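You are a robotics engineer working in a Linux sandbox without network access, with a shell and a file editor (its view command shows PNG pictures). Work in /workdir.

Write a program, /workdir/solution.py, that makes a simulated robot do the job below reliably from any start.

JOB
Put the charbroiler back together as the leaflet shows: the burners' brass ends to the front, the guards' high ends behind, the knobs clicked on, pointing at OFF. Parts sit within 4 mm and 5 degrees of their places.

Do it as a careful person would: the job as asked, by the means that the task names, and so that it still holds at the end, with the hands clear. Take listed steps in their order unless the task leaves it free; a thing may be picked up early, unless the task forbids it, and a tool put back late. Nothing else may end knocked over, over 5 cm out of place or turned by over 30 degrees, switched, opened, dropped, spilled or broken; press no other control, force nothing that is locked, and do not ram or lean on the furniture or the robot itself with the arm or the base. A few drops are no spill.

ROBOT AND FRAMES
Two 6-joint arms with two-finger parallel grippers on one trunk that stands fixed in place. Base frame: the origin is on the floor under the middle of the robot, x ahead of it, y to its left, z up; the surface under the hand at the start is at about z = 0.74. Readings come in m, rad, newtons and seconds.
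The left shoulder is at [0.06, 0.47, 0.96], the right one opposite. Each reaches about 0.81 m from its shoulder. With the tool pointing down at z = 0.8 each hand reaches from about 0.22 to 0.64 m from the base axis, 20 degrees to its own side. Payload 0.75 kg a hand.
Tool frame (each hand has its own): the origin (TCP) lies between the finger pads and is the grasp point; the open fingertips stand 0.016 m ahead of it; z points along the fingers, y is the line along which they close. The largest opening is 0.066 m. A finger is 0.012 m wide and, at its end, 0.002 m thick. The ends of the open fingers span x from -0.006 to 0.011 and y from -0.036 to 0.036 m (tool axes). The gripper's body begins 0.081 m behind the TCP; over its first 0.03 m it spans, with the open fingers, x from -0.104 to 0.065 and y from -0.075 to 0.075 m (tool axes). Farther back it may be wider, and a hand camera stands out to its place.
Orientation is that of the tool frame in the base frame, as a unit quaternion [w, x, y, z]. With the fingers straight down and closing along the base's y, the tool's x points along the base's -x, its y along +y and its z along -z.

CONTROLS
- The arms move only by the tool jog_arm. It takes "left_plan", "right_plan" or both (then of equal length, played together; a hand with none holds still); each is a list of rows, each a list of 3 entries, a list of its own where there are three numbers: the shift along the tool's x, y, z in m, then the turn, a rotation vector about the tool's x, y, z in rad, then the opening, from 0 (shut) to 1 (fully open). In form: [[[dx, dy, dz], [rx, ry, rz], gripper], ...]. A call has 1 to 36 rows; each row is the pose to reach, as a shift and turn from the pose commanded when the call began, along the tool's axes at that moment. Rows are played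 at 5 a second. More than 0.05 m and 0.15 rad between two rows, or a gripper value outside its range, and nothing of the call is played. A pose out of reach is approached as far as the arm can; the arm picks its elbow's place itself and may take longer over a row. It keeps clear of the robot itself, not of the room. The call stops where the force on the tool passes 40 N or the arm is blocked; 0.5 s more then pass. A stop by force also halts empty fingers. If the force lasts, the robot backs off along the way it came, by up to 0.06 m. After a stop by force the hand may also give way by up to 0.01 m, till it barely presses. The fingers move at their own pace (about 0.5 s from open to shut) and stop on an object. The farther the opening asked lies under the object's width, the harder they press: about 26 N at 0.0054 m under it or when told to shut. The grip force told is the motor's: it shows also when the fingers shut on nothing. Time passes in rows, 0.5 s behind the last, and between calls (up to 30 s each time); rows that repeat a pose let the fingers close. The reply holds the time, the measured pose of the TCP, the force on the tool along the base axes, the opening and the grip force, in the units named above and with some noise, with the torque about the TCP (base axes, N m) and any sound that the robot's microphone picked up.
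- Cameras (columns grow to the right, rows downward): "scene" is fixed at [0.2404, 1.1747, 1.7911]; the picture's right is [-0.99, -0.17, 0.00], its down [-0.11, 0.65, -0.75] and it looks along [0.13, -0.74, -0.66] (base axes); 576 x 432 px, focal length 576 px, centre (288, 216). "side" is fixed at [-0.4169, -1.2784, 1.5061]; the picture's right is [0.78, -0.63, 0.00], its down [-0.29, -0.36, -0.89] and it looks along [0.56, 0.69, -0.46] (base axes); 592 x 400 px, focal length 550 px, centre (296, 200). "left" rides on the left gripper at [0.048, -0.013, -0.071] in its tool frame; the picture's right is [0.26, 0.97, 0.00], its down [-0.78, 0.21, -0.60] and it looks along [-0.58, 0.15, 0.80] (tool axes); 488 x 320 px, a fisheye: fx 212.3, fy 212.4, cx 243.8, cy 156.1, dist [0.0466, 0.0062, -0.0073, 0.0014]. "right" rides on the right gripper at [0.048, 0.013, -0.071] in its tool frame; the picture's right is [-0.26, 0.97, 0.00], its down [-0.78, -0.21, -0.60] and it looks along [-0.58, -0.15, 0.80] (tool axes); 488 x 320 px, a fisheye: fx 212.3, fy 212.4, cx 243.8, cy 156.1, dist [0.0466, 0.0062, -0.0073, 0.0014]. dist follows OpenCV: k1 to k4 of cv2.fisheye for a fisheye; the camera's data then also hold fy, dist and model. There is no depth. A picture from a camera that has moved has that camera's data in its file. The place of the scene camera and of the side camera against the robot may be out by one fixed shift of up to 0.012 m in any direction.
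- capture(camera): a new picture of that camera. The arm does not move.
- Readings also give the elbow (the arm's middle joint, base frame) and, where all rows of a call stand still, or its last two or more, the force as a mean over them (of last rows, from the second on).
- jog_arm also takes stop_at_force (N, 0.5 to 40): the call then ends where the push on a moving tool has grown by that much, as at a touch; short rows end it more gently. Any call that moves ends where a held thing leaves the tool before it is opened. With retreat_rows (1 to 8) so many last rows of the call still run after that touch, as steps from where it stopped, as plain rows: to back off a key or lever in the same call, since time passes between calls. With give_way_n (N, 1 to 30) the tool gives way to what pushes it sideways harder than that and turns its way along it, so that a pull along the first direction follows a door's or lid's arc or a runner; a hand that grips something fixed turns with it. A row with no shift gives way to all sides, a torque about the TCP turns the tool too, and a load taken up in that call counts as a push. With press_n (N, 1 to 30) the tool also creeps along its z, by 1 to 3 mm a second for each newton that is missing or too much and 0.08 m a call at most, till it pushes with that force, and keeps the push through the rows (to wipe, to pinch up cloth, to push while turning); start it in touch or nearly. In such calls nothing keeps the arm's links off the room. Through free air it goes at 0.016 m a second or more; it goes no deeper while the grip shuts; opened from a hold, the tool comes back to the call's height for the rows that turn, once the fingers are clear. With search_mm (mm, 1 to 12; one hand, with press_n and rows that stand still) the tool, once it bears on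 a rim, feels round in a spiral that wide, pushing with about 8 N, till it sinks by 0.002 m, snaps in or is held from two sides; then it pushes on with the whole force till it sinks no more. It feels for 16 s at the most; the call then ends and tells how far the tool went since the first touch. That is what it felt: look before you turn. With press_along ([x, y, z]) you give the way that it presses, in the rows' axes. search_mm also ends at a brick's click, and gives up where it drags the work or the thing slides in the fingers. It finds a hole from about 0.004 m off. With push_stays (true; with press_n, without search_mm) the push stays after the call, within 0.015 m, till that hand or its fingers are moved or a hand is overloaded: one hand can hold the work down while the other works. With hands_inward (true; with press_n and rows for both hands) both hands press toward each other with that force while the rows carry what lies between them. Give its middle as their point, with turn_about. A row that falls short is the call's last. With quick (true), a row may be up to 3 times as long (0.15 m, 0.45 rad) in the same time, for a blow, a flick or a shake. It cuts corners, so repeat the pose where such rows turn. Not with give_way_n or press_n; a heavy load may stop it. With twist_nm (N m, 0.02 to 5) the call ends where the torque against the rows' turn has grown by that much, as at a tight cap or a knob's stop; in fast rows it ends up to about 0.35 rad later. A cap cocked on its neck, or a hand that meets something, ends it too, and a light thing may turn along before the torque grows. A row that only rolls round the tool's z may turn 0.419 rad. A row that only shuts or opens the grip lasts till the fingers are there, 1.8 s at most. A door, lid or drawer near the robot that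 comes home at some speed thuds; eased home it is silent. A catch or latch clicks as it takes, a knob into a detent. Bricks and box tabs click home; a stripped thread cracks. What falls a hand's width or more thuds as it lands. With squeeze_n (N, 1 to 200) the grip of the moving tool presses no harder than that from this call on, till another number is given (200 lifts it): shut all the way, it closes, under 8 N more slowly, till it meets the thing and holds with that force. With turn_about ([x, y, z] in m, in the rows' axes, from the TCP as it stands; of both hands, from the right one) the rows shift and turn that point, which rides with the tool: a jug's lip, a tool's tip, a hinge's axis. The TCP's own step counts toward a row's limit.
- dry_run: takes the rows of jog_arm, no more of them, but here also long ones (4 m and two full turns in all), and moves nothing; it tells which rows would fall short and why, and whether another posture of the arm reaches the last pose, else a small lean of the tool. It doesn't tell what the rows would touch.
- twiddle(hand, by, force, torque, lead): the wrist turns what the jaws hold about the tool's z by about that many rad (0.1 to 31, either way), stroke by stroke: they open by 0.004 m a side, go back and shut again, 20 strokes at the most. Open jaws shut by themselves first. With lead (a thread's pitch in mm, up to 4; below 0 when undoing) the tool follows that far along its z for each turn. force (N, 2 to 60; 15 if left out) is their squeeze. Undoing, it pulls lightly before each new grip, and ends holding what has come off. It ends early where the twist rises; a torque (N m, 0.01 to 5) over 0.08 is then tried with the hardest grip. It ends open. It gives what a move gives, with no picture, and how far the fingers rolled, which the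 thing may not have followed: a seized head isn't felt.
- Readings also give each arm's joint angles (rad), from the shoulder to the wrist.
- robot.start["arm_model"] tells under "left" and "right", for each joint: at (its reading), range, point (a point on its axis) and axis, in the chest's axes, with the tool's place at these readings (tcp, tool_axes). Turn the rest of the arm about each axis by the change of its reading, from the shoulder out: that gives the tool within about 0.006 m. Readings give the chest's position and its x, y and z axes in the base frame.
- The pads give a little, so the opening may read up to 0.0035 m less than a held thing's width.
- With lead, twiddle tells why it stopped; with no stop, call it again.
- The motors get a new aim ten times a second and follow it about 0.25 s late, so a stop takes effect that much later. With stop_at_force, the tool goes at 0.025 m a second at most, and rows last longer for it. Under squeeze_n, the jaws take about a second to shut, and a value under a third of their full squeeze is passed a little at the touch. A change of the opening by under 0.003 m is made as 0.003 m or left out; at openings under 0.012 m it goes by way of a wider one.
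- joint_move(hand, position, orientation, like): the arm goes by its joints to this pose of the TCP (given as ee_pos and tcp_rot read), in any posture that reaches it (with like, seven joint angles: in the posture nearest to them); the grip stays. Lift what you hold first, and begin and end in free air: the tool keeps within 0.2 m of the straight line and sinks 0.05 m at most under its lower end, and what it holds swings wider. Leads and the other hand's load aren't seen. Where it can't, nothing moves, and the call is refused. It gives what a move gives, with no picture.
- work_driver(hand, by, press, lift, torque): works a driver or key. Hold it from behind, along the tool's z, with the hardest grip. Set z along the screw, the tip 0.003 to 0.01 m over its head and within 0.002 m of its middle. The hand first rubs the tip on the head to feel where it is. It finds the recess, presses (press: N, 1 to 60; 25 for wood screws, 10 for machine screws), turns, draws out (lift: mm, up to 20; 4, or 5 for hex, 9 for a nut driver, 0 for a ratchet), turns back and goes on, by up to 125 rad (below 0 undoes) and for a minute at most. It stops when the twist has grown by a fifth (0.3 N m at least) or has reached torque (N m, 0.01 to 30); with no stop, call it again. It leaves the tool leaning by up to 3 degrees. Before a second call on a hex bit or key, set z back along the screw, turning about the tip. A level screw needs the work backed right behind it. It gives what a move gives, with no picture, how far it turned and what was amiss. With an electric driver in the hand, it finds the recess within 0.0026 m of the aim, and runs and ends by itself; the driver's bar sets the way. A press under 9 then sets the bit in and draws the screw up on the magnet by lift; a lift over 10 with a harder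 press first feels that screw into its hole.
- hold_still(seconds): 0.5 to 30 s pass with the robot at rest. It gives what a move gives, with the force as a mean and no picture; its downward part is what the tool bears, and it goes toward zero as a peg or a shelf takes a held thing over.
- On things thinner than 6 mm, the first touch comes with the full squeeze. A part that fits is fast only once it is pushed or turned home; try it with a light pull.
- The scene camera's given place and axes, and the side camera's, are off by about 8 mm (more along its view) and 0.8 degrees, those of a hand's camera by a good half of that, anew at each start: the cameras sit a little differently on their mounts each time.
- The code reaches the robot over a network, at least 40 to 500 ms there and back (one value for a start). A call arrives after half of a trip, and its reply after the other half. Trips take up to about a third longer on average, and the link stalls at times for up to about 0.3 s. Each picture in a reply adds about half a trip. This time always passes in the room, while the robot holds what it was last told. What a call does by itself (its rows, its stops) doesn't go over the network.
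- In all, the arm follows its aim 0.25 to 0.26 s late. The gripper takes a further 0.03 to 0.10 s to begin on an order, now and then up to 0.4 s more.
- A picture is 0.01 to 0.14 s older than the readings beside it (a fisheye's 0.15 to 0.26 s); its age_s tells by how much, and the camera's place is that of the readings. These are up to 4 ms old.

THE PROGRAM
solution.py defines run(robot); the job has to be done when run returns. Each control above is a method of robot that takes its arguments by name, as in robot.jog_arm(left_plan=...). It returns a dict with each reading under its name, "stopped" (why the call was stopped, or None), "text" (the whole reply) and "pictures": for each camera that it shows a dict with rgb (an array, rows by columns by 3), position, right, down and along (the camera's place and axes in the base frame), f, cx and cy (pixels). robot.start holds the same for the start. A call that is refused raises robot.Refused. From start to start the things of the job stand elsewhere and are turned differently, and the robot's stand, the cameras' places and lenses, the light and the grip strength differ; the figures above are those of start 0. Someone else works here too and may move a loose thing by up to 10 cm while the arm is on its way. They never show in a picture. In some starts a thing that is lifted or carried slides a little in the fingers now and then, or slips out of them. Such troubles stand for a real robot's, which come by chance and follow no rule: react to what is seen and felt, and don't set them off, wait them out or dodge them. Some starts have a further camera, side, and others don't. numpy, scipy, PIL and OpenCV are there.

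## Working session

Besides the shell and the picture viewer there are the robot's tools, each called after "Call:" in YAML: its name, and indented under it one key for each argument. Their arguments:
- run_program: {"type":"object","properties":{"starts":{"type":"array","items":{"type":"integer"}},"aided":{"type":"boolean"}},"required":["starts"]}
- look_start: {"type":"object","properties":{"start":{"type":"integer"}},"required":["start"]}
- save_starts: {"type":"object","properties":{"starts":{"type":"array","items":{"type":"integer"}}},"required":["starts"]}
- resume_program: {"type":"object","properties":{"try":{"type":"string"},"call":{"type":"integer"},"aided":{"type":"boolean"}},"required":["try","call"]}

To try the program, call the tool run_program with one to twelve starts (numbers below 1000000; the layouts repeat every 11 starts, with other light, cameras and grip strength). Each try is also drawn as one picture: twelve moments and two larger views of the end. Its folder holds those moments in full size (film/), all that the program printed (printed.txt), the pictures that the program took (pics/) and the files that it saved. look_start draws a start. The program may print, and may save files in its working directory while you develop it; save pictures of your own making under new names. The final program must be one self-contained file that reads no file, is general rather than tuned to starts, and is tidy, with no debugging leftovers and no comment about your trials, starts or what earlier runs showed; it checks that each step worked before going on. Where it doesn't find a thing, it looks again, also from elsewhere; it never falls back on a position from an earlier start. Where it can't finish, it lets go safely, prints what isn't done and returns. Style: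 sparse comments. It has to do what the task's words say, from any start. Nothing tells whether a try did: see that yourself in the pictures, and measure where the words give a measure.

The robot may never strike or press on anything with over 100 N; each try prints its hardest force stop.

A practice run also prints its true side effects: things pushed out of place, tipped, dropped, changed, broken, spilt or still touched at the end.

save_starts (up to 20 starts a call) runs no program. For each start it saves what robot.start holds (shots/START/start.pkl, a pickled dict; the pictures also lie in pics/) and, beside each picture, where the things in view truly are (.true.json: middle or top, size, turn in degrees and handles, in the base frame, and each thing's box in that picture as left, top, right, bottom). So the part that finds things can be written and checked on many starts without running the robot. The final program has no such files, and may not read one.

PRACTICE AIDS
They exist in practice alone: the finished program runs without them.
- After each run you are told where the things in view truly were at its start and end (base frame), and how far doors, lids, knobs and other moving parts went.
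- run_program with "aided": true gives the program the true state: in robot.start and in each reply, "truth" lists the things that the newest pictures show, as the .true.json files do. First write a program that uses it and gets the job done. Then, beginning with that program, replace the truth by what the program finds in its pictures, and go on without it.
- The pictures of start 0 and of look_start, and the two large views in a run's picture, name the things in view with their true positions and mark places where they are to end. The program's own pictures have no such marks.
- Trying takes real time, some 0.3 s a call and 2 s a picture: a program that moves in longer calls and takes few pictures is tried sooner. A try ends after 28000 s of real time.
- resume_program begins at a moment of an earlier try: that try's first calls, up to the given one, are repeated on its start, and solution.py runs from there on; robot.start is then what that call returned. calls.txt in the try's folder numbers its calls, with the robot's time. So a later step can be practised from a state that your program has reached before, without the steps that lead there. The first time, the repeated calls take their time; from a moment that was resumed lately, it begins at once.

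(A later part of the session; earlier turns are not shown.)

```bash
cd /workdir && cat src/e_arm.py
```

```text
# ---------------------------------------------------------------- the arms

UPPER_ARM, ELBOW_SET, FOREARM, HAND = 0.3059, 0.196, 0.3, 0.1997
LOWEST = np.array([-2.0, -1.1, ELBOW_SET + 0.3, -2.8, 0.26, -2.85])
HIGHEST = np.array([2.0, 1.265, 2.8, 2.8, 2.05, 2.85])
FAST, SLOW = 32 * MM, 5 * MM
CAMERA_MOUNT = {'left': frame((0.048, -0.0128, -0.071), rot((-0.5433, -0.4199, 1.2654))),
                'right': frame((0.048, 0.0128, -0.0702), rot((-0.4481, -0.5832, 1.7606)))}


def chain(q):
    """Tool pose from the shoulder, the elbow and wrist, and the tool's twist per joint."""
    turned = rz(q[0])
    fore = turned @ ry(q[1] + q[2])
    rolled = fore @ rz(q[3])
    R = rolled @ ry(q[4]) @ rz(q[5])
    elbow = turned @ ry(q[1] + ELBOW_SET)[:, 2] * UPPER_ARM
    wrist = elbow + fore[:, 2] * FOREARM
    axes = np.array([(0, 0, 1), turned[:, 1], turned[:, 1], fore[:, 2], rolled[:, 1], R[:, 2]])
    return frame(wrist + R[:, 2] * HAND, R), np.array([elbow, wrist]), axes


def jacobian(q):
    T, (elbow, wrist), axes = chain(q)
    levers = T[:3, 3] - np.array([0 * elbow, 0 * elbow, elbow, wrist, wrist, wrist])
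    return np.c_[np.cross(axes, levers) @ T[:3, :3], axes @ T[:3, :3]].T


def unchain(T):
    """Joint angles for tool poses from the shoulder; beyond reach the elbow comes out straight."""
    x, y, z = np.moveaxis(T[..., :3, 3] - T[..., :3, 2] * HAND, -1, 0)
    pan, r = np.arctan2(y, x), np.hypot(x, y)
    bend = np.arccos(np.clip((r * r + z * z - UPPER_ARM ** 2 - FOREARM ** 2) / (2 * UPPER_ARM * FOREARM), -1, 1))
    lift = np.arctan2(r, z) - np.arctan2(FOREARM * np.sin(bend), UPPER_ARM + FOREARM * np.cos(bend))
    c, s, cf, sf = np.cos(pan), np.sin(pan), np.cos(lift + bend), np.sin(lift + bend)
    rows = np.array([[c * cf, s * cf, -sf], [-s, c, 0 * c], [c * sf, s * sf, cf]])
    W = np.moveaxis(rows, (0, 1), (-2, -1)) @ T[..., :3, :3]
    return np.stack([pan, lift - ELBOW_SET, bend + ELBOW_SET, np.arctan2(W[..., 1, 2], W[..., 0, 2]),
                     np.arccos(np.clip(W[..., 2, 2], -1, 1)), np.arctan2(W[..., 2, 1], -W[..., 2, 0])], -1)


def allowed(q, slack=0.0):
    return ((q > LOWEST - slack) & (q < HIGHEST + slack)).all(-1)


def effort(q, weight):
    """How far the shoulder must trail its command in order to rise with a load."""
    fore = q[..., 1] + q[..., 2]
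    wrist = UPPER_ARM * np.sin(q[..., 1] + ELBOW_SET) + FOREARM * np.sin(fore)
    hand = HAND * (np.sin(fore) * np.cos(q[..., 4]) + np.cos(fore) * np.cos(q[..., 3]) * np.sin(q[..., 4]))
    return 0.0428 + 0.09 * (wrist - 0.45) + 0.0091 * weight * (wrist + hand)


def with_shoulder(q, angle, height):
    """The posture with the shoulder at a given angle, the wrist at a height above its own and the hand's bearing kept."""
    T, (_, wrist), _ = chain(q)
    drop = wrist[2] + height - UPPER_ARM * np.cos(angle + ELBOW_SET)
    elbow = max(np.arccos(np.clip(drop / FOREARM, -1, 1)) - angle, LOWEST[2] - 0.05)
    wrist = chain(np.r_[q[0], angle, elbow, q[3:]])[1][1]
    return unchain(frame(wrist + HAND * T[:3, 2], T[:3, :3]))


class Play:
    """How far the joints rest from their command: sag, and friction against the last motion."""
    JERK = np.array([1.2, 2, 2.7, 3, 3, 3]) * 1e-3

    def __init__(self):
        self.values = 1e-3 * np.array([[0, 0, 0, 2.3, 0, 0], [23, 60, 6.6, 19.4, 29, 2.5], [5, 0, 4, 7, 0, 1],
                                       [0, 0, 20, 3, 0, 0], [0, 0, 20, 4, 0, 0], [0, 0, 0, 3, 0, 0]])
        doubt = 1e-3 * np.array([[2, 3, 0, 1, 2, 0], [6, 15, 1, 3, 8, 0.7], [8, 15, 3, 2, 4, 2],
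                                 [3, 3, 15, 1, 1, 0], [6, 6, 15, 1, 1, 0], [3, 3, 0, 1, 1, 0]])
        self.cov = np.array([np.diag(d ** 2) for d in doubt])
        self.side, self.weight = np.zeros(6), 0.0

    def terms(self, q, side):
        far = UPPER_ARM * np.sin(q[1] + ELBOW_SET) + FOREARM * np.sin(q[1] + q[2]) - 0.45
        load = -self.weight * chain(q)[0][2, :3] @ jacobian(q)[:3]
        return np.c_[np.ones(6), np.full(6, far), load, -side, -side * far, -side * np.abs(load)]

    def offset(self, q, side):
        return (self.terms(q, side) * self.values).sum(1)

    def unsettle(self, milliradians):
        """Lets the sag drift, and the friction a little."""
        self.cov[:, 0, 0] += np.square(1e-3 * np.asarray(milliradians))
        self.cov[:, 3, 3] += np.square(0.25e-3 * np.asarray(milliradians))

    def learn(self, q, command, sliding):
        h = self.terms(q, self.side)
        gain = np.einsum('jab,jb->ja', self.cov, h) * sliding[:, None]
        stretched = np.array([0, 1, 2, 0, 1, 0]) * 1.2e-3 / max(q[2] - ELBOW_SET, 0.2)
        total = (gain * h).sum(1) + (0.8 * self.JERK) ** 2 + stretched ** 2
        self.values += gain * ((q - command - (h * self.values).sum(1)) / total)[:, None]
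        self.cov -= gain[:, :, None] * gain[:, None] / total[:, None, None]


class Halted(Exception):
    """A step did not go as planned."""


class Lost(Halted):
    """A part is not where it was thought to be."""

    def __init__(self, part, how):
        super().__init__(f'a {part.kind.name} {how}')
        self.part = part


class Arm:
    """One arm. q holds joint readings; tool and camera give where these truly put the hand."""
    DOUBT = np.r_[25 * MM, 25 * MM, 5 * MM, np.array([0.4, 0.4, 2, 0.8, 0.8, 2.5, 2.5, 2.5]) * DEG,
                  np.full(3, 1.2 * MM), np.full(3, 0.2 * DEG)]
    SCATTER = spread(0.6, 0.17)
    SUBSETS = np.array(list(itertools.product((False, True), repeat=6)))

    def __init__(self, robot, hand):
        self.robot, self.hand = robot, hand
        self.side = 1 if hand == 'left' else -1
        self.shoulder = np.array([0.06, 0.47 * self.side, 0.96])
        self.mount = CAMERA_MOUNT[hand]
        self.forget()
        self.play, self.stall = Play(), 0.071
        self.hold(None)
        self.read(robot.start)
        self.grip = 1.0
        self.command, self.adrift = self.reading, True

    def read(self, reply):
        value = lambda name: np.array(reply[f'{self.hand}_{name}'], float)
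        turn = Rotation.from_quat(np.roll(value('tcp_rot'), -1)).as_matrix()
        self.reading, self.angles = frame(value('ee_pos') - self.shoulder, turn), value('joint angles')
        q = self.angles[[0, 1, 3, 4, 5, 6]] * (-self.side, 1, 1, -self.side, 1, -self.side)
        J, miss = jacobian(q)[:3], (inv(chain(q)[0]) @ self.reading)[:3, 3]
        self.q = q + J.T @ np.linalg.solve(J @ J.T + 0.1 * np.eye(3), miss)
        self.opening = float(value('gripper_width'))
        if self.part:
            self.part.pose = self.tool() @ self.held

    # where the hand truly is

    def forget(self):
        self.errors, self.cov, self.sights = np.zeros(17), np.diag(self.DOUBT ** 2), []
        self.local = np.zeros(6)

    def base(self, errors):
        return frame(self.shoulder + errors[:3], rot((errors[3], errors[4], 0)))

    def modelled(self, q, errors):
        return self.base(errors) @ chain(q + errors[5:11])[0] @ self.mount @ twist(errors[11:])

    def slopes(self, q, errors):
        camera = self.modelled(q, errors)
        from_base = adjoint(inv(camera) @ self.base(errors))[:, :5]
        return np.c_[from_base, adjoint(inv(self.mount)) @ jacobian(q + errors[5:11]), np.eye(6)]

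    def camera(self, q=None):
        return self.modelled(self.q if q is None else q, self.errors) @ twist(self.local)

    def tool(self, q=None):
        return self.camera(q) @ inv(self.mount)

    def joints(self, tools):
        end = self.mount @ twist(self.errors[11:]) @ twist(self.local) @ inv(self.mount)
        return unchain(inv(self.base(self.errors)) @ tools @ inv(end)) - self.errors[5:11]

    def forearm(self, q):
        elbow, wrist = carry(self.base(self.errors), chain(q + self.errors[5:11])[1])
        return np.linspace(elbow, wrist, 9)

    def camera_cov(self):
        H = self.slopes(self.q, self.errors)
        return H @ self.cov @ H.T + self.SCATTER

    def calibrate(self, camera, info):
        """Takes in where a picture of the body has shown the camera to be."""
        noise = np.linalg.inv(info + np.linalg.inv(spread(100, 30)))
        self.sights.append((self.q, camera, np.linalg.inv(noise + self.SCATTER)))
        for _ in range(3 if len(self.sights) < 4 else 1):
            H, g = np.diag(self.DOUBT ** -2), -self.errors / self.DOUBT ** 2
            for q, seen, weight in self.sights:
                miss, J = untwist(inv(self.modelled(q, self.errors)) @ seen), self.slopes(q, self.errors)
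                trust = 1 / (1 + miss @ weight @ miss / 25) if len(self.sights) > 3 else 1
                H, g = H + trust * J.T @ weight @ J, g + trust * J.T @ weight @ miss
            self.cov = np.linalg.inv(H)
            self.errors = self.errors + self.cov @ g
        self.local = 0.8 * self.SCATTER @ weight @ untwist(inv(self.modelled(self.q, self.errors)) @ camera)

    def hold(self, part, held=None, width=None):
        self.part, self.held, self.taken, self.width, self.load_support = part, held, held, width, 0.6
        self.play.weight = part.kind.weight if part else 0.0
        self.play.unsettle([0, 3, 3, 1, 2, 0])

    def wrenched(self):
        """Whether something turns the load so hard that it pries the fingers apart."""
        return self.opening > self.width + 2.5 * MM

    # moving

    def can_lift(self, q):
        """Far out, the shoulder can hold and lower a heavy part but not raise it."""
        return effort(q, self.play.weight) < self.stall

    def rest_command(self):
        self.play.side = np.zeros(6)
        return chain(np.clip(self.q - self.play.offset(self.q, self.play.side), LOWEST, HIGHEST))[0]

    def anchor(self):
        """In free air, makes the commanded pose known again."""
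        if self.adrift:
            goal = self.rest_command()
            turn = np.roll(Rotation.from_matrix(goal[:3, :3]).as_quat(), 1)
            try:
                reply = self.robot.joint_move(hand=self.hand, position=(goal[:3, 3] + self.shoulder).tolist(),
                                              orientation=turn.tolist(), like=self.angles.tolist())
            except self.robot.Refused:
                return
            self.read(reply)
            self.command, self.adrift = goal, bool(reply['stopped'])
            self.play.unsettle([3, 8, 8, 3, 3, 3])

    def send(self, poses, **options):
        steps = [untwist(inv(self.command) @ T).tolist() for T in poses]
        reply = self.robot.jog_arm(**{self.hand + '_plan': [[s[:3], s[3:], self.grip] for s in steps]}, **options)
        self.command = poses[-1]
        self.read(reply)
        short = any(words in reply['text'] for words in ('out of reach', "robot's body", 'short by'))
        if reply['stopped'] or short or options:
            self.command, self.adrift = self.rest_command(), True
            self.play.unsettle([5, 15, 10, 5, 5, 5])
        if self.part and ('left the tool' in str(reply['stopped']) or self.opening < self.width - 6 * MM):
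            raise Lost(self.part, 'slipped out of the fingers')
        if short or reply['stopped'] and not options:
            raise Halted(f"the {self.hand} arm was stopped: {reply['stopped'] or 'out of reach'}")
        return reply

    def set_fingers(self, opening):
        self.grip = float(np.clip(opening / FULL_OPENING, 0, 1))
        self.send([self.command] * 3)

    @staticmethod
    def stride(a, b):
        """Length of a move, with turns counted as the way of a point 0.31 m out."""
        twists = np.array([jacobian(q) @ (b - a) for q in (a, (a + b) / 2, b)])
        return max(norm(twists[:, :3], axis=1).max(), 0.31 * norm(twists[:, 3:], axis=1).max(), 0.2 * np.abs(b - a).max())

    def move(self, path, pace=FAST, touching=False):
        """Takes the joints through the given angles. A joint that is to rest gets a command in the middle of its play."""
        play, rows, travel = self.play, [], 0.0
        last, q = unchain(self.command), self.q
        for goal in path:
            start, step, side = q, goal - q, np.sign(goal - q)
            eased = last + 0.8 * (play.offset(q, play.side) - play.offset(q, 0 * side))
            pace_here = pace if min(q[2], goal[2]) > ELBOW_SET + 0.6 else min(pace, FAST / 2)
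            parts = int(np.ceil(self.stride(q, goal) / pace_here - 0.1)) or 1
            for share in np.arange(0 if pace < FAST and (side != play.side)[:3].any() else 1, parts + 1) / parts:
                q = start + step * share
                command = np.where(side == 0, eased, q - play.offset(q, side))
                command[2] = max(command[2], ELBOW_SET + 0.2)
                count = int(self.stride(last, command) / (40 * MM if pace == FAST else 8 * MM)) + 1
                rows += [chain(last + (command - last) * k / count)[0] for k in range(1, count + 1)]
                last = command
            play.side, travel = side, travel + norm(step)
        play.unsettle(np.array([0.6, 1.5, 1.5, 0.8, 1.2, 0.7]) * (0.7 + 2.5 * min(travel, 1.5)))
        self.local = self.local * np.exp(-travel ** 2)
        rows.append(rows[-1])
        for first in range(0, len(rows), 36):
            self.send(rows[first:first + 36])
        if self.part and side[1] < 0 and self.q[1] - q[1] > 0.012 and self.q[1] - last[1] > 0.082:
            self.stall = min(self.stall, effort(self.q, play.weight) - 0.002)
        elif pace < FAST:
            done = (self.q - start) * side
            play.learn(self.q, last, done > np.maximum(0.7 * np.abs(step), 2e-3) if touching else (side != 0) & (done > -2e-3))

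    def trimmed(self, goal, point, upright):
        """Joint angles toward a tool pose; a joint stays put where moving it would do more harm than good."""
        wanted = self.joints(goal)
        if not allowed(wanted, 0.08):
            raise Halted(f'the {self.hand} arm cannot reach')
        step = wanted - self.q
        A = np.array([1, 1, upright, 0.04, 0.04, 0.1])[:, None] * adjoint(inv(frame(point)) @ goal) @ jacobian(wanted)
        best, least, strong = self.q, np.inf, self.can_lift(self.q)
        for moving in self.SUBSETS:
            B = A[:, moving]
            change = np.zeros(6)
            change[moving] = step[moving] + np.linalg.solve(B.T @ B + 4e-4 * np.eye(moving.sum()), B.T @ A @ (step * ~moving))
            jerk = self.play.JERK * np.where(change * self.play.side > 0, 0.8, 1.0) * moving
            cost = norm(A @ (change - step)) ** 2 + norm(A * jerk) ** 2 + 4e-4 * norm(change - step) ** 2
            if cost < least and (strong or change[1] >= 0):
                best, least = self.q + change, cost
        return best

    def creep(self, goal, point=None, upright=1.0, tolerance=np.inf, touching=False):
        """A short exact move that brings a point of the hand or its load to where the goal has it."""
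        point = goal[:3, 3] if point is None else point
        for _ in range(4):
            q = self.trimmed(goal, point, upright)
            if (q == self.q).all():
                return
            self.move([q], SLOW, touching)
            miss = untwist(inv(frame(point)) @ self.tool() @ inv(goal) @ frame(point))
            if norm(miss * (1, 1, upright / 2, 0.02, 0.02, 0.1)) < tolerance:
                return
```

```bash
cd /workdir && cat src/f_bench.py
```

```text
# ---------------------------------------------------------------- what is known of the bench

class Part:
    def __init__(self, kind, pose):
        self.kind, self.pose, self.home = kind, pose, pose
        self.seat = None
        self.level = True

    def points(self):
        return carry(self.pose, self.kind.points)


class View:
    def __init__(self, pic, arm):
        self.pic, self.camera, self.cov = pic, arm.camera(), arm.camera_cov()


def levelled(T, z):
    return flat(T[0, 3], T[1, 3], yaw_of(T), z)


def stand_gap(P):
    out = np.abs(P) - STAND
    return (norm(np.maximum(out, 0), axis=1) + np.minimum(out.max(1), 0)).min()


class Bench:
    SLIPS = ([(0, 0, swing) for swing in (0, -4, 4)],
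             [(0, 0, swing) for swing in (-8, 8, -13, 13, -19, 19)] + [(-8, 0, 0), (8, 0, 0), (0, 6, 0)])

    def __init__(self, robot):
        self.robot = robot
        self.arms = [Arm(robot, hand) for hand in HANDS]
        self.body, self.parts = None, []
        self.far, self.wide = dict.fromkeys(SIDES, 0.75), 0.85

    def solids(self, skip=None):
        return [(BODY, self.body)] + [(part.kind.shape, part.pose) for part in self.parts if part is not skip]

    def gap(self, P, skip=None, reach=30 * MM):
        """Least distance of points from the body and the parts, up to reach."""
        least, low, high = reach, P.min(0), P.max(0)
        for shape, pose in self.solids(skip):
            corners = carry(pose, shape.corners)
            if (corners.min(0) < high + least).all() and (corners.max(0) > low - least).all():
                Q = carry(inv(pose), P)
                Q = Q[((Q > shape.low - abs(least)) & (Q < shape.high + abs(least))).all(1)]
                if len(Q):
                    least = min(least, shape.distance(Q).min())
        return least

    def bounds(self, P):
        """Least distance of points from the table, the robot's stand and what stands behind the parts."""
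        height, across = P[:, 2] - TABLE, carry(inv(self.body), P)[:, 1]
        far = np.select([across > OUTER, across < -OUTER], [self.far[1], self.far[-1]], 1.0)
        behind = 0.87 * (far + 0.014 + 0.55 * height - P[:, 0])
        return min(height.min(), behind.min(), (self.wide - np.abs(P[:, 1])).min(), stand_gap(P))

    def set_bounds(self):
        """The hands stay over the part of the table that the parts have shown to be free."""
        P = np.vstack([part.points() for part in self.parts] + [carry(self.body, BODY.corners) - (0.05, 0, 0)])
        self.far = {s: P[s * (P[:, 1] - self.body[1, 3]) > 0, 0].max() for s in SIDES}
        self.wide = max(0.8, np.abs(P[:, 1]).max() + 0.02)

    def room(self, arm, q, opening, part=None, held=None, reach=25 * MM):
        """Clearance of the hand, its load and the forearm from all but the given part."""
        tool, fingers = arm.tool(q), np.vstack(fingers_at(opening))
        groups = [(carry(tool, fingers), 0), (carry(tool, PALM_POINTS), 3 * MM), (arm.forearm(q), 50 * MM)]
        if held is not None:
            groups.append((carry(tool @ held, part.kind.points), 0))
        # The robot guards its stand by the pose that it is told, not by the true one.
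        least = min(reach, stand_gap(carry(chain(q)[0], np.vstack([fingers, PALM_POINTS])) + arm.shoulder) - 20 * MM)
        for P, padding in groups:
            least = min(least, self.bounds(P) - padding)
            if least > 0:
                least = self.gap(P, part, least + padding) - padding
        return least

    # single pictures

    def capture(self, camera):
        return Picture(self.robot.capture(camera=camera)['pictures'][camera])

    def fit(self, view, shape, pose, cov, skip=None, **options):
        into = inv(view.camera)
        A = adjoint(inv(into @ pose))
        others = [(s, into @ T) for s, T in self.solids(skip) if s is not shape or shape is not BODY]
        return Fit(view.pic, shape, into @ pose, cov + A @ view.cov @ A.T, others, **options)

    def sight(self, arm, fit, pose, freedom=np.zeros((6, 6))):
        """Calibrates an arm from a thing whose pose is known but for some freedom."""
        A = adjoint(inv(fit.pose))
        info = fit.info @ np.linalg.inv(np.eye(6) + freedom @ fit.info)
        arm.calibrate(pose @ inv(fit.pose), A.T @ info @ A)

    def hide_fingers(self, pic, arm):
        for P in fingers_at(arm.opening):
            pic.hide(carry(inv(arm.mount), P), 3)

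    def look(self, arm):
        pic = self.capture(arm.hand)
        self.hide_fingers(pic, arm)
        if arm.part:
            self.measure_load(arm, pic)
        fit = self.fit(View(pic, arm), BODY, self.body, np.zeros((6, 6)), tries=1500, runs=1)
        if fit.count > 80 and fit.support > 0.33:
            self.sight(arm, fit, self.body)
            if arm.part:
                arm.part.pose = arm.tool() @ arm.held
        return View(pic, arm)

    def measure_load(self, arm, pic):
        """Finds how the part lies in the fingers, between which it can slide and swing.
        A guard is seen edge on, which shows only a large slip."""
        part, A, edge_on = arm.part, adjoint(inv(arm.held) @ PADS), arm.part.kind is GUARD
        cov = A @ (spread(0.2, 0.12) if edge_on else spread((3, 0.4, 2), (0.6, 3, 0.3))) @ A.T
        slip = untwist(inv(PADS) @ arm.held @ inv(arm.taken) @ PADS) * (1, 0, 1, 0, 1, 0)
        last = PADS @ twist(slip) @ inv(PADS) @ arm.taken
        if part.kind is BURNER:
            A, last = adjoint(frame(12 * MM * UP)), arm.held
            cov += A @ spread(0, (2.5, 0, 0)) @ A.T
        others = [(shape, inv(arm.camera()) @ T) for shape, T in self.solids(part)]
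        fits = []
        for changes in self.SLIPS:
            for slide, sink, swing in changes:
                held = PADS @ frame((slide * MM, 0, sink * MM), ry(swing * DEG)) @ inv(PADS) @ last
                fits.append(Fit(pic, part.kind.shape, inv(arm.mount) @ held, cov, others, tries=1500, runs=1))
                fits[-1].merit -= norm((slide, sink, swing)) / 4 + 3.5 * edge_on * any((slide, sink, swing))
            fit = max(fits, key=lambda f: f.merit)
            if fit.support > max((0.93 if edge_on else 0.85) * arm.load_support, 0.3):
                break
        arm.load_support = fit.support
        if fit.support > 0.25:
            arm.held = arm.mount @ fit.pose
            part.pose = arm.tool() @ arm.held

    def measure(self, part, arm, view, doubt, variants=(np.eye(4),), least=0.4):
        """Finds a resting part near where it is thought to be; False if it is not there."""
        fits = [self.fit(view, part.kind.shape, part.pose @ T, doubt, part) for T in variants]
        fits[0].merit += 1.5
        fit = max(fits, key=lambda f: f.merit)
        if fit.support < least or fit.count < 40:
            return False
        if part.level:
            height = part.pose[2, 3]
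            self.sight(arm, fit, levelled(view.camera @ fit.pose, height), spread((100, 100, 0.7), (0.3, 0.3, 50)))
            part.pose = levelled(arm.camera() @ fit.pose, height)
        else:
            part.pose = view.camera @ fit.pose
        return True

    # the first survey

    def guess_body(self):
        """Poses of the body as the fixed cameras show it, likeliest first."""
        found = []
        for camera in ('scene', 'side'):
            if camera in self.robot.start['pictures']:
                pic = self.capture(camera)
                overhead = Overhead([(pic, pic.pose)], (0.1, 0.95), (-0.55, 0.55), 3 * MM)
                for _, T in overhead.find(BODY, np.arange(-12, 13, 3) * DEG, 8):
                    fit = Fit(pic, BODY, inv(pic.pose) @ T, spread((7, 7, 15), (1, 1, 2.5)), tries=2000, runs=1)
                    found.append((fit.support, levelled(pic.pose @ fit.pose, TABLE)))
        return [T for _, T in sorted(found, key=lambda f: -f[0])]

    def find_mount(self, arm, pics):
        """The camera's place on the hand, from the outline of the open fingers."""
        A, nominal = adjoint(arm.mount), inv(arm.mount)
        fits = [Fit(pic, OPEN_FINGERS, nominal, A @ spread((3, 3, 5.5), 0.35) @ A.T, backlit=True) for pic in pics]
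        arm.mount = inv(max(fits, key=lambda f: f.support).pose)

    def agreement(self, arm, shots):
        """Calibrates an arm anew from pictures of the body, and tells how well they then agree with it."""
        arm.forget()
        fits = []
        for arm.q, pic in shots:
            known = bool(arm.sights)
            fits.append(self.fit(View(pic, arm), BODY, self.body, np.zeros((6, 6)), tries=4000 if known else 20000, runs=3))
            if fits[-1].count > (100 if known else 400) and fits[-1].support > 0.37:
                self.sight(arm, fits[-1], self.body)
            arm.local = np.zeros(6)
        return np.average([f.support for f in fits], weights=[(f.count + 1) ** 0.5 for f in fits]) * (len(arm.sights) >= 3)

    def adopt(self, arm, shots, body):
        """Calibrates an arm from its first pictures; False if they do not show the body at the given pose.
        The first picture can lead it astray, so several are tried as the first."""
        self.body, now = body, arm.q
        orders = [shots[k:4] + shots[:k] + shots[4:] for k in range(4)]
        score = self.agreement(arm, max(orders, key=lambda order: self.agreement(arm, order)))
        arm.q = now
        return score > 0.4

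    def views_of(self, arm, shots):
        now, views = arm.q, []
        for arm.q, pic in shots:
            views.append(View(pic, arm))
        arm.q = now
        return views

    def support(self, kind, pose, views):
        """How well pictures show a part at about a pose, and the pose that they show."""
        def seen(view):
            uv = view.pic.project(carry(inv(view.camera) @ pose, kind.points))
            shown = view.pic.shows(uv)
            return shown.mean() ** 2 * np.ptp(uv, axis=0).max() if shown.mean() > 0.4 else 0

        doubt = spread((8, 3, 0.5), (0.3, 0.3, 25 if kind is KNOB else 2))
        best = [view for view in sorted(views, key=seen)[-4:] if seen(view)]
        fits = [(view, self.fit(view, kind.shape, pose, doubt, tries=600, runs=1)) for view in best]
        fits = [(view, fit) for view, fit in fits if fit.count]
        if not fits:
            return 0, pose
        moves = np.median([untwist(inv(pose) @ view.camera @ fit.pose) for view, fit in fits], axis=0)
        return np.mean([fit.support for _, fit in fits]), levelled(pose @ twist(moves), pose[2, 3])

    def missing(self, kind):
        return len(kind.seats) - sum(part.kind is kind for part in self.parts)

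    def search_table(self, views, x=(0.12, 0.92), y=(-0.92, 0.88)):
        """Adds the parts that are not accounted for, as far as pictures show them on the table."""
        for view in views:
            for P in BODY_BLOCKS:
                view.pic.hide(carry(inv(view.camera) @ self.body, P), 2)
        overhead = Overhead([(view.pic, view.camera) for view in views], x, y, 2.5 * MM)
        overhead.keep_to_table()
        for kind, least in ((BURNER, 1.0), (GRATE, 0.6), (RADIANT, 0.55), (KNOB, 0.65), (TROUGH, 0.35), (GUARD, 0.35)):
            if not self.missing(kind):
                continue
            for part in self.parts:
                overhead.blank(part.points())
            yaws = np.arange(0, 360 / len(kind.turns), 45 if kind is KNOB else 4) * DEG
            rated = []
            for score, T in overhead.find(kind.shape, yaws, 2 * self.missing(kind) + 4):
                support, T = self.support(kind, T, views) if score > least else (0, T)
                if support > 0.48:
                    rated.append((support + score / 2, Part(kind, T)))
            for _, part in sorted(rated, key=lambda r: -r[0]):
                if self.missing(kind) and self.gap(part.points()) > -2 * MM and self.apart(part):
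                    self.parts.append(part)

    def apart(self, part):
        """Whether the part's outline from above is free of the others'."""
        outline = lambda p: cv2.convexHull((p.points()[:, :2] / MM).astype(np.float32))
        own = outline(part)
        return all(cv2.intersectConvexConvex(own, outline(other))[0] < 0.15 * cv2.contourArea(own)
                   for other in self.parts if other.pose[2, 3] < TABLE + 0.02)
```

```bash
cd /workdir && cat src/g_plan.py
```

```text
# ---------------------------------------------------------------- planning

def way_out(tool):
    """The steepest way that keeps the fingers on their own sides of a part."""
    return unit(UP - tool[:3, 1] * tool[2, 1])


def strain(q):
    """How awkward postures are: stretched out, or near a joint's limit."""
    near = np.maximum(1 - np.minimum(q - LOWEST, HIGHEST - q) / (0.3, 0.2, 0.3, 0.3, 0.45, 0.3), 0)
    stretched = np.maximum(ELBOW_SET + 0.95 - q[..., 2], 0) / 0.4
    return np.where(allowed(q, -0.06), 2 * (near ** 2).sum(-1) + 3 * stretched ** 2, np.inf)


def rolled(angle, height):
    return frame(height * UP) @ frame(R=rx(angle)) @ frame(-height * UP)


class Stance:
    """One way to have a part at a spot: by which arm and grasp, how wide the fingers open there
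    and how far above it the hand moves freely."""

    def __init__(self, spot, pose, arm, grasp, width):
        self.spot, self.pose, self.arm, self.grasp, self.width = spot, pose, arm, grasp, width
        self.opening = self.hover = None

    def approach(self, kind, height):
        """The part's pose on its way down to here."""
        berth = kind.berth if self.spot.seat is not None and height > 26 * MM else 0
        return shifted(self.pose, height * UP - berth * self.spot.back)

    def rate(self, bench, part):
        """Works out opening and hover, and tells how risky the stance is."""
        arm, tool, seated = self.arm, self.pose @ self.grasp, self.spot.seat is not None
        postures = arm.joints(np.array([shifted(tool, h * MM * way_out(tool)) for h in (0, 12, 30)]))
        if not allowed(postures).all():
            return np.inf
        margin = 0.5 * MM
        for gap in np.array([2.5, 3.5, 5] if part.kind is GRATE else [2.5, 3.5, 5, 7]) * MM:
            opening, room = min(self.width + 2 * gap, FULL_OPENING), gap
            for k, q in enumerate(postures):
                room = min(room, bench.room(arm, q, opening, part, reach=room) + (2.5 * MM if k == 0 else 0))
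                if room <= margin:
                    break
            if room <= margin:
                break
            margin, self.opening = room, opening
        if self.opening is None:
            return np.inf
        raised = self.pose[2, 3] - self.spot.pose[2, 3]
        for hover in (part.kind.gates[0] + 14 * MM - raised if seated else 50 * MM) + np.arange(7) * 12 * MM:
            q = arm.joints(self.approach(part.kind, hover) @ self.grasp)
            if allowed(q) and bench.room(arm, q, self.opening, part, inv(self.grasp), 7 * MM) > 6 * MM:
                self.hover = hover
                return (max(4 * MM - margin, 0) / (2 * MM)) ** 2
        return np.inf


class Spot:
    """A place where a part may rest, with the cost of each way to lie there, arm and grasp."""

    def __init__(self, bench, weight, pose, ways, grasps, widths, seat=None):
        self.arms, self.pose, self.grasps, self.widths, self.seat = bench.arms, pose, grasps, widths, seat
        self.poses, self.back = np.array([pose @ T for T, _ in ways]), bench.body[:3, 0]
        tools = self.poses[:, None] @ grasps
        own = np.array([np.broadcast_to(cost, len(grasps)) for _, cost in ways])
        own = np.where(self.blocked(bench.body, tools), np.inf, own)
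        postures = np.stack([arm.joints(tools) for arm in self.arms], 1)
        self.cost = strain(postures) + own[:, None]
        self.least = self.cost.min(0)
        self.postures = np.take_along_axis(postures, self.cost.argmin(0)[None, ..., None], 0)[0]
        self.weak = effort(self.postures, weight) > np.array([[arm.stall - 0.002] for arm in self.arms])
        self.stances = {}

    def leg(self, onward):
        """Costs of carrying the part on from here; an arm too weak to lift it can only reach farther out."""
        stuck = (onward.postures[..., 1] < self.postures[..., 1] - 0.02) | (self.pose[2, 3] < TABLE + 0.02)
        return self.least + onward.least + np.where(self.weak, np.where(stuck, np.inf, 1.0), 0)

    @staticmethod
    def blocked(body, tools):
        """A quick test for a hand in the robot's stand or in a side of the firebox."""
        corners = np.c_[HAND_CORNERS, np.ones(len(HAND_CORNERS))].T
        x, y, z = np.moveaxis((tools @ corners)[..., :3, :], -2, 0)
        stand = (x < STAND[0] + 10 * MM) & (np.abs(y) < STAND[1]) & (z < STAND[2] + 10 * MM)
        x, y, z = np.moveaxis((inv(body) @ tools @ corners)[..., :3, :], -2, 0) / MM
        wall = (np.abs(x) < 135) & (np.abs(y) > INNER - 2) & (np.abs(y) < OUTER + 2) & (z < WALL_TOP + 2)
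        return (stand | wall).any(-1)

    def stance(self, bench, part, arm, grasp):
        """The best stance for an arm and grasp, or None if checking it has changed its cost."""
        key = self.cost[:, arm, grasp].argmin(), arm, grasp
        if key not in self.stances:
            self.stances[key] = Stance(self, self.poses[key[0]], self.arms[arm], self.grasps[grasp], self.widths[grasp])
            risk = self.stances[key].rate(bench, part)
            if risk:
                self.cost[key] += risk
                self.least[arm, grasp] = self.cost[:, arm, grasp].min()
                return None
        return self.stances[key]


class Plan:
    """The cheapest way to bring a part to one of the given seats, directly or by way of a resting place.
    Without seats, the cheapest way to set it down."""
    RELAY = 2.5

    def __init__(self, bench, part, seats, limit=25):
        self.bench, self.part = bench, part
        kind, arms = part.kind, bench.arms
        holder = next((arm for arm in arms if arm.part is part), None)
        grasps, widths, costs = kind.grasps, kind.widths, kind.grasp_costs
        if holder:
            grasps, widths = np.array([inv(holder.held), *grasps]), np.r_[holder.width, widths]
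            costs = np.r_[0, costs]
        spot = lambda pose, ways, seat=None: Spot(bench, kind.weight, pose, ways, grasps, widths, seat)
        touch = carry(kind.grasps[len(kind.grasps) // 2], FINGERTIP)[2] + 4 * MM
        start = spot(part.pose, [(rolled(t, touch), self.tilt_cost(t, widths)) for t in kind.tilts])
        if holder:
            start.least[:] = np.inf
            start.least[arms.index(holder), 0] = 0
            start.postures[:], start.weak[:] = holder.q, not holder.can_lift(holder.q)
        ends = [spot(bench.body @ kind.seats[k], self.ways_in(), k) for k in seats]
        relays = [spot(pose, [(np.eye(4), self.RELAY / 2 + cost)]) for pose, cost in self.shelves()]
        if holder:
            relays.append(spot(part.home, [(np.eye(4), self.RELAY)]))
        routes = [(start, end) for end in ends or relays] + [(start, relay, end) for relay in relays for end in ends]
        self.cost, self.steps = np.inf, []
        queue = [(0, k) for k in range(len(routes))]
        while queue:
            spots = routes[queue[0][1]]
            legs = [a.leg(b) + costs for a, b in zip(spots, spots[1:])]
            cost = sum(leg.min() for leg in legs)
            if cost > limit:
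                heapq.heappop(queue)
            elif cost > queue[0][0]:
                heapq.heapreplace(queue, (cost, queue[0][1]))
            else:
                choices = [np.unravel_index(leg.argmin(), leg.shape) for leg in legs]
                wanted = [(s, c) for k, c in enumerate(choices) for s in spots[k:k + 2]][bool(holder):]
                if all(s.stance(bench, part, *c) for s, c in wanted[::-1]):
                    self.cost, self.steps = cost, [s.stance(bench, part, *c) for s, c in wanted]
                    break

    @staticmethod
    def tilt_cost(tilt, widths):
        return np.where(widths * abs(tilt) > 13 * MM, np.inf, (tilt * (widths + 40 * MM) / (11 * MM)) ** 2)

    def ways_in(self):
        kind, ways = self.part.kind, []
        for turn, (roll, shift, height) in itertools.product(kind.turns, kind.askew):
            T = frame((0, shift, 0), rx(roll)) @ turn
            cost = (roll / (9 * DEG)) ** 2 + (height / (10 * MM)) ** 2 + (height > 7 * MM)
            ways.append((shifted(T, (height - carry(T, kind.shape.corners)[:, 2].min()) * UP), cost))
        return ways

    def shelves(self):
        kind = self.part.kind
        places = both_ways((50,) if kind is KNOB else (0, 35, 70))
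        for y, yaw in itertools.product(places, range(0, 360, 90) if kind is KNOB else (90, 270)):
            pose = self.bench.body @ flat(kind.shelf, y * MM, yaw * DEG, LEDGE * MM)
            if self.bench.gap(carry(pose, kind.points) + 4 * MM * UP, self.part, 4 * MM) > 2 * MM:
                yield pose, (y / 70) ** 2 / 2


class Rake:
    """A way to draw a part that lies too far off or too near, with the fingertips set behind an edge of it.
    Open fingers keep it straight; shut ones reach farther. It goes lengthwise first if a corner is in the way."""
    OPEN = [(56 * MM, 0, offset) for offset in (0, -15, 15)]
    SHUT = [(0, yaw, offset) for offset in (0, -40, 40, -80, 80) for yaw in (0, -20, 20)]

    def __init__(self, bench, part):
        self.bench, self.part, self.known = bench, part, {}
        self.arm = min(bench.arms, key=lambda arm: norm(arm.shoulder - part.pose[:3, 3]))
        self.points = part.points() + 2 * MM * UP
        self.spare = min(bench.gap(self.points, part, 8 * MM), 8 * MM) - MM
        for length in sorted(both_ways((0, 3, 6, 9, 12, 15)), key=abs):
            way = [part.pose[:3, 0] * 0.01 * k * np.sign(length) for k in range(abs(length) + 1)]
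            self.lengthwise = length != 0
            if all(map(self.free, way)) and self.across(way[-1]):
                if not length or self.choose(way, self.side, self.OPEN + self.SHUT):
                    return
        self.tools = []

    def free(self, shift):
        return self.bench.gap(self.points + shift, self.part, 8 * MM) > self.spare

    def awkward(self, shift):
        place = self.part.pose[:3, 3] + shift
        easy = 0.42 if self.part.kind is GRATE else 0.55
        return max(norm((place - self.arm.shoulder)[:2]) - easy, 0) + max(0.31 - place[0], 0)

    def across(self, start):
        ways = []
        for side, slant in itertools.product(SIDES, both_ways((0, 15, 30))):
            step, way = self.part.pose[:3, :3] @ rz(slant * DEG) @ (0, side * 0.01, 0), [start]
            while self.awkward(way[-1] + step) < self.awkward(way[-1]) and self.free(way[-1] + step):
                way.append(way[-1] + step)
            if self.awkward(way[-1]) < min(0.06, self.awkward(0) - 0.01):
                ways.append((self.awkward(way[-1]) + abs(slant) / 3000, side, way))
        ways.sort(key=lambda w: w[0])
        return (any(self.choose(way, side, self.OPEN) for _, side, way in ways)
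                or any(self.choose(way[:6], side, self.SHUT) for _, side, way in ways))

    def choose(self, way, side, styles):
        places = [shifted(self.part.pose, step) for step in way[:-1:3] + way[-1:]]
        for opening, yaw, offset in styles:
            hooks = [frame((offset * MM, 0, 0)) @ self.hooks(side, opening, yaw + turn) for turn in (90, 270)]
            self.tools = min((self.follow(places, poses, opening) for poses in hooks), key=lambda f: f[0])[1]
            if self.tools:
                self.shift, self.side, self.opening = way[-1], side, opening
                return True
        return False

    def hooks(self, side, opening, yaw):
        """Tool poses on the part, one for each lean."""
        if (side, opening, yaw) not in self.known:
            kind, poses = self.part.kind, []
            fingers = np.vstack(fingers_at(opening, FINGER_EDGES[FINGER_EDGES[:, 2] > -0.02]))
            for lean in range(-48, 49, 4):
                R = rz(yaw * DEG) @ ry(lean * DEG) @ DOWN
                y = -14 * side if kind is RADIANT else np.clip(10 * R[1, 2], -5, 5)
                depths = (frame(np.array([0, y, z]) * MM - R @ FINGERTIP, R) for z in range(11, 60))
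                poses.append(next(T for T in depths if kind.shape.distance(carry(T, fingers)).min() > -MM))
            self.known[side, opening, yaw] = np.array(poses)
        return self.known[side, opening, yaw]

    def follow(self, places, hooks, opening):
        total, tools = 0, []
        for place in places:
            postures = self.arm.joints(place @ hooks)
            costs = strain(postures) + 3 * (1 + hooks[:, 2, 2])
            clear = (k for k in np.argsort(costs) if costs[k] < np.inf
                     and self.bench.room(self.arm, postures[k], opening, self.part, reach=5 * MM) > 4 * MM)
            k = next(clear, None)
            if k is None:
                return np.inf, []
            total, tools = total + costs[k], tools + [place @ hooks[k]]
        return total, tools


def find_route(bench, arm, goal, margin=20 * MM):
    """Joint angles that take the hand and its load to the goal, up and over what is in the way."""
    room = lambda q, reach: bench.room(arm, q, arm.opening, arm.part, arm.held, reach)
    stop = lambda q: (q, arm.tool(q)[:3, 3], room(q, margin) - 1.5 * MM)

    def free(a, b, widening=0.15):
        length = arm.stride(a[0], b[0])
        if b[0][1] < a[0][1] - 0.004 and not (arm.can_lift(a[0]) and arm.can_lift(b[0])):
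            return False
        spans = [(0, length)]
        for low, high in spans:
            middle = (low + high) / 2
            q = a[0] + (b[0] - a[0]) * middle / max(length, MM)
            place = arm.tool(q)[:3, 3]
            need = min(margin, *(least + widening * norm(place - p) for _, p, least in (a, b)))
            spare = room(q, need + 30 * MM) - need
            if spare < 0:
                return False
            step = max(spare, 5 * MM)
            spans += [span for span in ((low, middle - step), (middle + step, high)) if span[0] < span[1]]
        return True

    def ladder(q, climbing):
        rungs = [stop(q)]
        for _ in range(8):
            last, tool = rungs[-1][0], shifted(arm.tool(rungs[-1][0]), 30 * MM * UP)
            wrist = tool[:3, 3] - HAND * tool[:3, 2] - arm.shoulder
            q = arm.joints(shifted(tool, -unit(wrist) * max(norm(wrist) - 0.585, 0)))
            if (q[1] < last[1]) == climbing and not (arm.can_lift(last) and arm.can_lift(q)):
                q = with_shoulder(last, last[1], 30 * MM)
            rung = stop(q)
            if not allowed(q, 0.1) or not 0.01 < np.abs(q - last).max() < 1 or rung[2] < min(rungs[0][2], 4 * MM):
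                break
            if not (free(rungs[-1], rung, 0) if climbing else free(rung, rungs[-1], 0)):
                break
            rungs.append(rung)
        return rungs

    def drawn_in(q):
        return stop(np.r_[q[0], 0.1, 1.4, q[3:]])

    if goal[1] < arm.q[1] and not arm.can_lift(arm.q):
        goal = with_shoulder(goal, arm.q[1], 0)
    if free(stop(arm.q), stop(goal)):
        return [goal]
    out, back = ladder(arm.q, True), ladder(goal, False)
    pairs = sorted(itertools.product(range(len(out)), range(len(back))), key=sum)
    for shares in ((), (0.5,), (0, 1)):
        for i, j in pairs:
            hubs = [drawn_in(out[i][0] + (back[j][0] - out[i][0]) * share) for share in shares]
            stops = [out[i], *hubs, back[j]]
            if all(hub[2] > 0.8 * margin for hub in hubs) and all(map(free, stops, stops[1:])):
                # Stopping twice at a corner keeps the arm from cutting it.
                return [q for q, _, _ in out[1:i + 1] + stops[i == 0:] + back[:j + 1][::-1]]
    if margin > 10 * MM:
        return find_route(bench, arm, goal, margin / 2)
    raise Halted(f'the {arm.hand} arm has no clear way')


def viewpoints(bench, arm, part):
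    """Postures near the present one, first those from which the camera would place a part's ends best."""
    tool, shape, rated = arm.tool(), part.kind.shape, []
    pic = Picture(bench.robot.start['pictures'][arm.hand])
    bench.hide_fingers(pic, arm)
    axes = rz(yaw_of(tool))
    ends = np.vstack([adjoint(frame(-end))[:3] for end in part.kind.ends(np.eye(4))])
    for away, aside, up, tip in itertools.product((0, 60, 120), (0, -70, 70), (0, 50), (0, -15, 15)):
        q = arm.joints(shifted(tool, axes @ (away, aside, up) * MM) @ frame(R=ry(tip * DEG)))
        if allowed(q, -0.05) and bench.room(arm, q, arm.opening) > 12 * MM:
            into = inv(arm.camera(q))
            edges = Edges(pic, shape, into @ part.pose, [(BODY, into @ bench.body)], spacing=8)
            if len(edges) > 15:
                info = edges.J.T @ (edges.J * edges.weights(0, np.full(len(edges), 0.3), 1)[:, None])
                doubt = np.trace(ends @ np.linalg.inv(info + np.linalg.inv(spread(5, 3))) @ ends.T) ** 0.5
                rated.append((doubt / MM + 0.1 * strain(q) + arm.stride(arm.q, q), q))
    chosen = []
    for _, q in sorted(rated, key=lambda r: r[0]):
        if all(norm(arm.camera(q)[:3, 3] - arm.camera(other)[:3, 3]) > 55 * MM for other in chosen):
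            chosen.append(q)
    return chosen or [arm.q]
```

```bash
cd /workdir && cat lg.sh lt.sh lr.sh t19.py; ./lg.sh 025_start26 170 | tail -40
```

```text
#!/bin/bash
# usage: lg.sh run  -> key events
grep -E "PLAN|RAKE|TROUBLE|SITS|MISSEATED|!!|search|survey|Error|slow|END" /workdir/runs/$1/log.txt | cut -c1-${2:-170}
#!/bin/bash
# usage: lt.sh run pattern before after [k] [width] -> log lines round the k-th match
n=$(grep -n -E "$2" /workdir/runs/$1/log.txt | sed -n "${5:-1}p" | cut -d: -f1)
sed -n "$((n-$3)),$((n+$4))p" /workdir/runs/$1/log.txt | sed -E 's/ +/ /g; s/dtool \[[^]]*\] ?//; s/true-mine/T/; s/right joints allow.*//; s/left joints allow.*//; s/creep err/ce/; s/look body/lb/' | cut -c1-${6:-170}
#!/bin/bash
# usage: lr.sh run a b -> log lines of calls a..b
awk -v a=$2 -v b=$3 '$1>=a && $1<=b' /workdir/runs/$1/log.txt | sed -E 's/ +/ /g; s/dtool \[[^]]*\] ?//; s/true-mine/T/' | cut -c1-${4:-190}
exec(open('t3.py').read().split("if __name__")[0])
def restore(run,why,k=0,n=None):
    D=pickle.load(open('runs/%s/snaps.pkl'%run,'rb')); S=[s for s in D['snaps'] if s['why']==why and (n is None or s['n']>=n)][k]
    r=Fake(); r.start=D['start']; B=Bench(r); B.body,B.far,B.wide=S['body'],S['far'],S['wide']
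    for name,T,seat,level,home in S['parts']:
        p=Part(K[name],T); p.seat,p.level,p.home=seat,level,home; B.parts.append(p)
    for a,d,l in zip(B.arms,S['arms'],S['loads']): a.__dict__.update(d); a.part=None if l is None else B.parts[l]
    return B,S
def parts_room(B,arm,q):
    tool,fingers=arm.tool(q),np.vstack(fingers_at(arm.opening))
    G=[carry(tool,fingers),carry(tool,PALM_POINTS),arm.forearm(q)]+([carry(tool@arm.held,arm.part.kind.points)] if arm.part else [])
    return np.array([[B.bounds(P),B.gap(P,arm.part,.1)] for P in G]).ravel()/MM
if __name__=='__main__':
    np.set_printoptions(precision=2,suppress=True,linewidth=200)
    B,S=restore(sys.argv[1],'route'); arm=B.arms[HANDS.index(S['hand'])]
    for q in (arm.q,S['goal']):
        tool=arm.tool(q)
        for height in np.arange(0,9)*30*MM:
            raised = shifted(tool, height * UP)
            wrist = raised[:3, 3] - HAND * raised[:3, 2] - arm.shoulder
            rung = arm.joints(shifted(raised, -unit(wrist) * max(norm(wrist) - 0.585, 0)))
            print(rung,arm.tool(rung)[:3,3],parts_room(B,arm,rung).round())
 289 PLAN radiant [525. 254. 740.] cost 4.2 1.8s seat 0 l p16 r0 o0 w52 t0 z0 op6.9 h50 | l p16 r0 o0 w52 t0 z0 op5.0 h50 | r p-24 r0 o-1 w52 t0 z0 op6.9 h50 | r p-24 r0 
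 302 PLAN radiant [525. 253. 791.] cost 4.0 1.0s seat 0 l p16 r0 o1 w52 t0 z0 op5.0 h50 | r p-24 r0 o-1 w52 t0 z0 op6.9 h50 | r p-24 r0 o-1 w52 t-7 z7 op3.5 h41
 311 PLAN radiant [384. -29. 820.] cost 1.2 0.7s seat 0 r p-24 r0 o-1 w52 t0 z0 op5.0 h50 | r p-24 r0 o-1 w52 t-7 z7 op3.5 h41
 323 PLAN radiant [385. -28. 872.] cost 1.1 0.2s seat 0 r p-24 r0 o-2 w52 t-7 z7 op3.5 h41
 344 SITS radiant [-0.3  0.1  0.   0.   0.   0.1] true-mine [ 1.2 -1.1 -0. ] yaw -0.0
 344 PLAN radiant [618. 269. 740.] cost 8.4 0.8s seat 1 l p-40 r0 o14 w52 t0 z0 op6.9 h50 | l p-40 r0 o14 w52 t-7 z7 op3.5 h41
 358 PLAN radiant [619. 269. 791.] cost 6.3 0.1s seat 1 l p-40 r-0 o14 w52 t-7 z7 op2.5 h41
 412 SITS radiant [-0.3  1.9  0.   0.   0.   0.1] true-mine [-1.5  1.2 -0. ] yaw -0.0
 412 RAKE radiant (array([-119.8,   -6.3,    0. ]), 0.056, False) [36, 28, 20, 12, 8]
 421 TROUBLE a radiant did not follow the fingers
 433 search 1 found; missing {} [('radiant', array([693., 283.]), 'true-mine [-0.7 -0.3 -0.4] yaw 0.4')]
 433 RAKE radiant (array([-119.9,   -5.8,    0. ]), 0.056, False) [36, 28, 20, 12, 8]
 442 TROUBLE a radiant did not follow the fingers
 454 search 1 found; missing {} [('radiant', array([601., 271.]), 'true-mine [-1.6  0.2 -0.4] yaw 0.3')]
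 454 PLAN radiant [601. 271. 740.] cost 4.2 0.4s seat 2 l p16 r0 o0 w52 t0 z0 op6.9 h50 | l p16 r0 o0 w52 t0 z0 op5.0 h50 | r p32 r0 o-1 w52 t0 z0 op5.0 h50 | r p32 r0 o-
 469 PLAN radiant [600. 271. 791.] cost 4.1 0.3s seat 2 l p16 r0 o0 w52 t0 z0 op5.0 h50 | r p32 r0 o-1 w52 t0 z0 op5.0 h50 | r p32 r0 o-1 w52 t4 z2 op6.9 h46
 478 PLAN radiant [384. -29. 820.] cost 1.3 0.3s seat 2 r p32 r0 o-1 w52 t0 z0 op5.0 h50 | r p32 r0 o-1 w52 t4 z2 op6.9 h46
 493 PLAN radiant [383. -31. 868.] cost 0.6 0.1s seat 2 r p32 r-0 o-1 w52 t4 z2 op6.9 h46
 525 SITS radiant [-0.2 -0.4  0.   0.   0.   0.1] true-mine [ 1.  -0.2 -0. ] yaw -0.0
 525 PLAN grate [ 330. -392.  740.] cost 1.8 0.2s seat 0 r p16 r0 o-0 w10 t0 z0 op5.0 h50 | r p16 r0 o-0 w10 t0 z0 op5.0 h50
 537 PLAN grate [ 328. -393.  792.] cost 0.1 0.1s seat 0 r p16 r0 o2 w10 t0 z0 op5.0 h50
 555 SITS grate [ 0.6 -0.2  0.   0.   0.   0. ] true-mine [-1.6  0.8  0.7] yaw 0.0
 555 PLAN grate [ 448. -403.  740.] cost 7.4 0.5s seat 1 r p0 r0 o0 w41 t0 z0 op5.0 h50 | r p0 r0 o0 w41 t0 z0 op5.0 h50 | l p40 r0 o13 w10 t0 z0 op5.0 h50 | l p40 r0 o13
 568 PLAN grate [ 446. -403.  790.] cost 7.4 0.5s seat 1 r p-1 r-0 o0 w41 t0 z0 op5.0 h50 | l p40 r0 o13 w10 t0 z0 op5.0 h50 | l p40 r0 o13 w10 t0 z0 op5.0 h50
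 578 PLAN grate [383. -64. 820.] cost 4.9 0.3s seat 1 l p40 r0 o13 w10 t0 z0 op5.0 h50 | l p40 r0 o13 w10 t0 z0 op5.0 h50
 592 PLAN grate [380. -61. 865.] cost 1.8 0.2s seat 1 l p40 r0 o13 w10 t0 z0 op5.0 h50
 592 TROUBLE the left arm has no clear way
 593 PLAN grate [387. -60. 908.] cost 1.8 0.2s seat 1 l p40 r0 o13 w10 t0 z0 op5.0 h50
 593 TROUBLE the left arm has no clear way
 594 PLAN grate [399. -61. 954.] cost 1.8 0.1s seat 1 l p40 r0 o13 w10 t0 z0 op5.0 h50
 594 TROUBLE the left arm has no clear way
 595 PLAN grate [408. -61. 996.] cost 1.8 0.2s seat 1 l p40 r0 o13 w10 t0 z0 op5.0 h50
 595 TROUBLE the left arm has no clear way
 595 PLAN grate [408. -61. 996.] cost 1.8 0.2s seat 1 l p40 r0 o13 w10 t0 z0 op5.0 h50
 595 TROUBLE the left arm has no clear way
 595 PLAN grate [408. -61. 996.] cost 1.8 0.2s seat 1 l p40 r0 o13 w10 t0 z0 op5.0 h50
 595 TROUBLE the left arm has no clear way
 595 PLAN grate [408. -61. 996.] cost 1.8 0.2s seat 1 l p40 r0 o13 w10 t0 z0 op5.0 h50
 595 PLAN grate [408. -61. 996.] cost 2.5 0.1s seat None l p40 r0 o13 w10 t0 z0 op5.0 h50
 606 END sim 1291 s cpu 195 s
```

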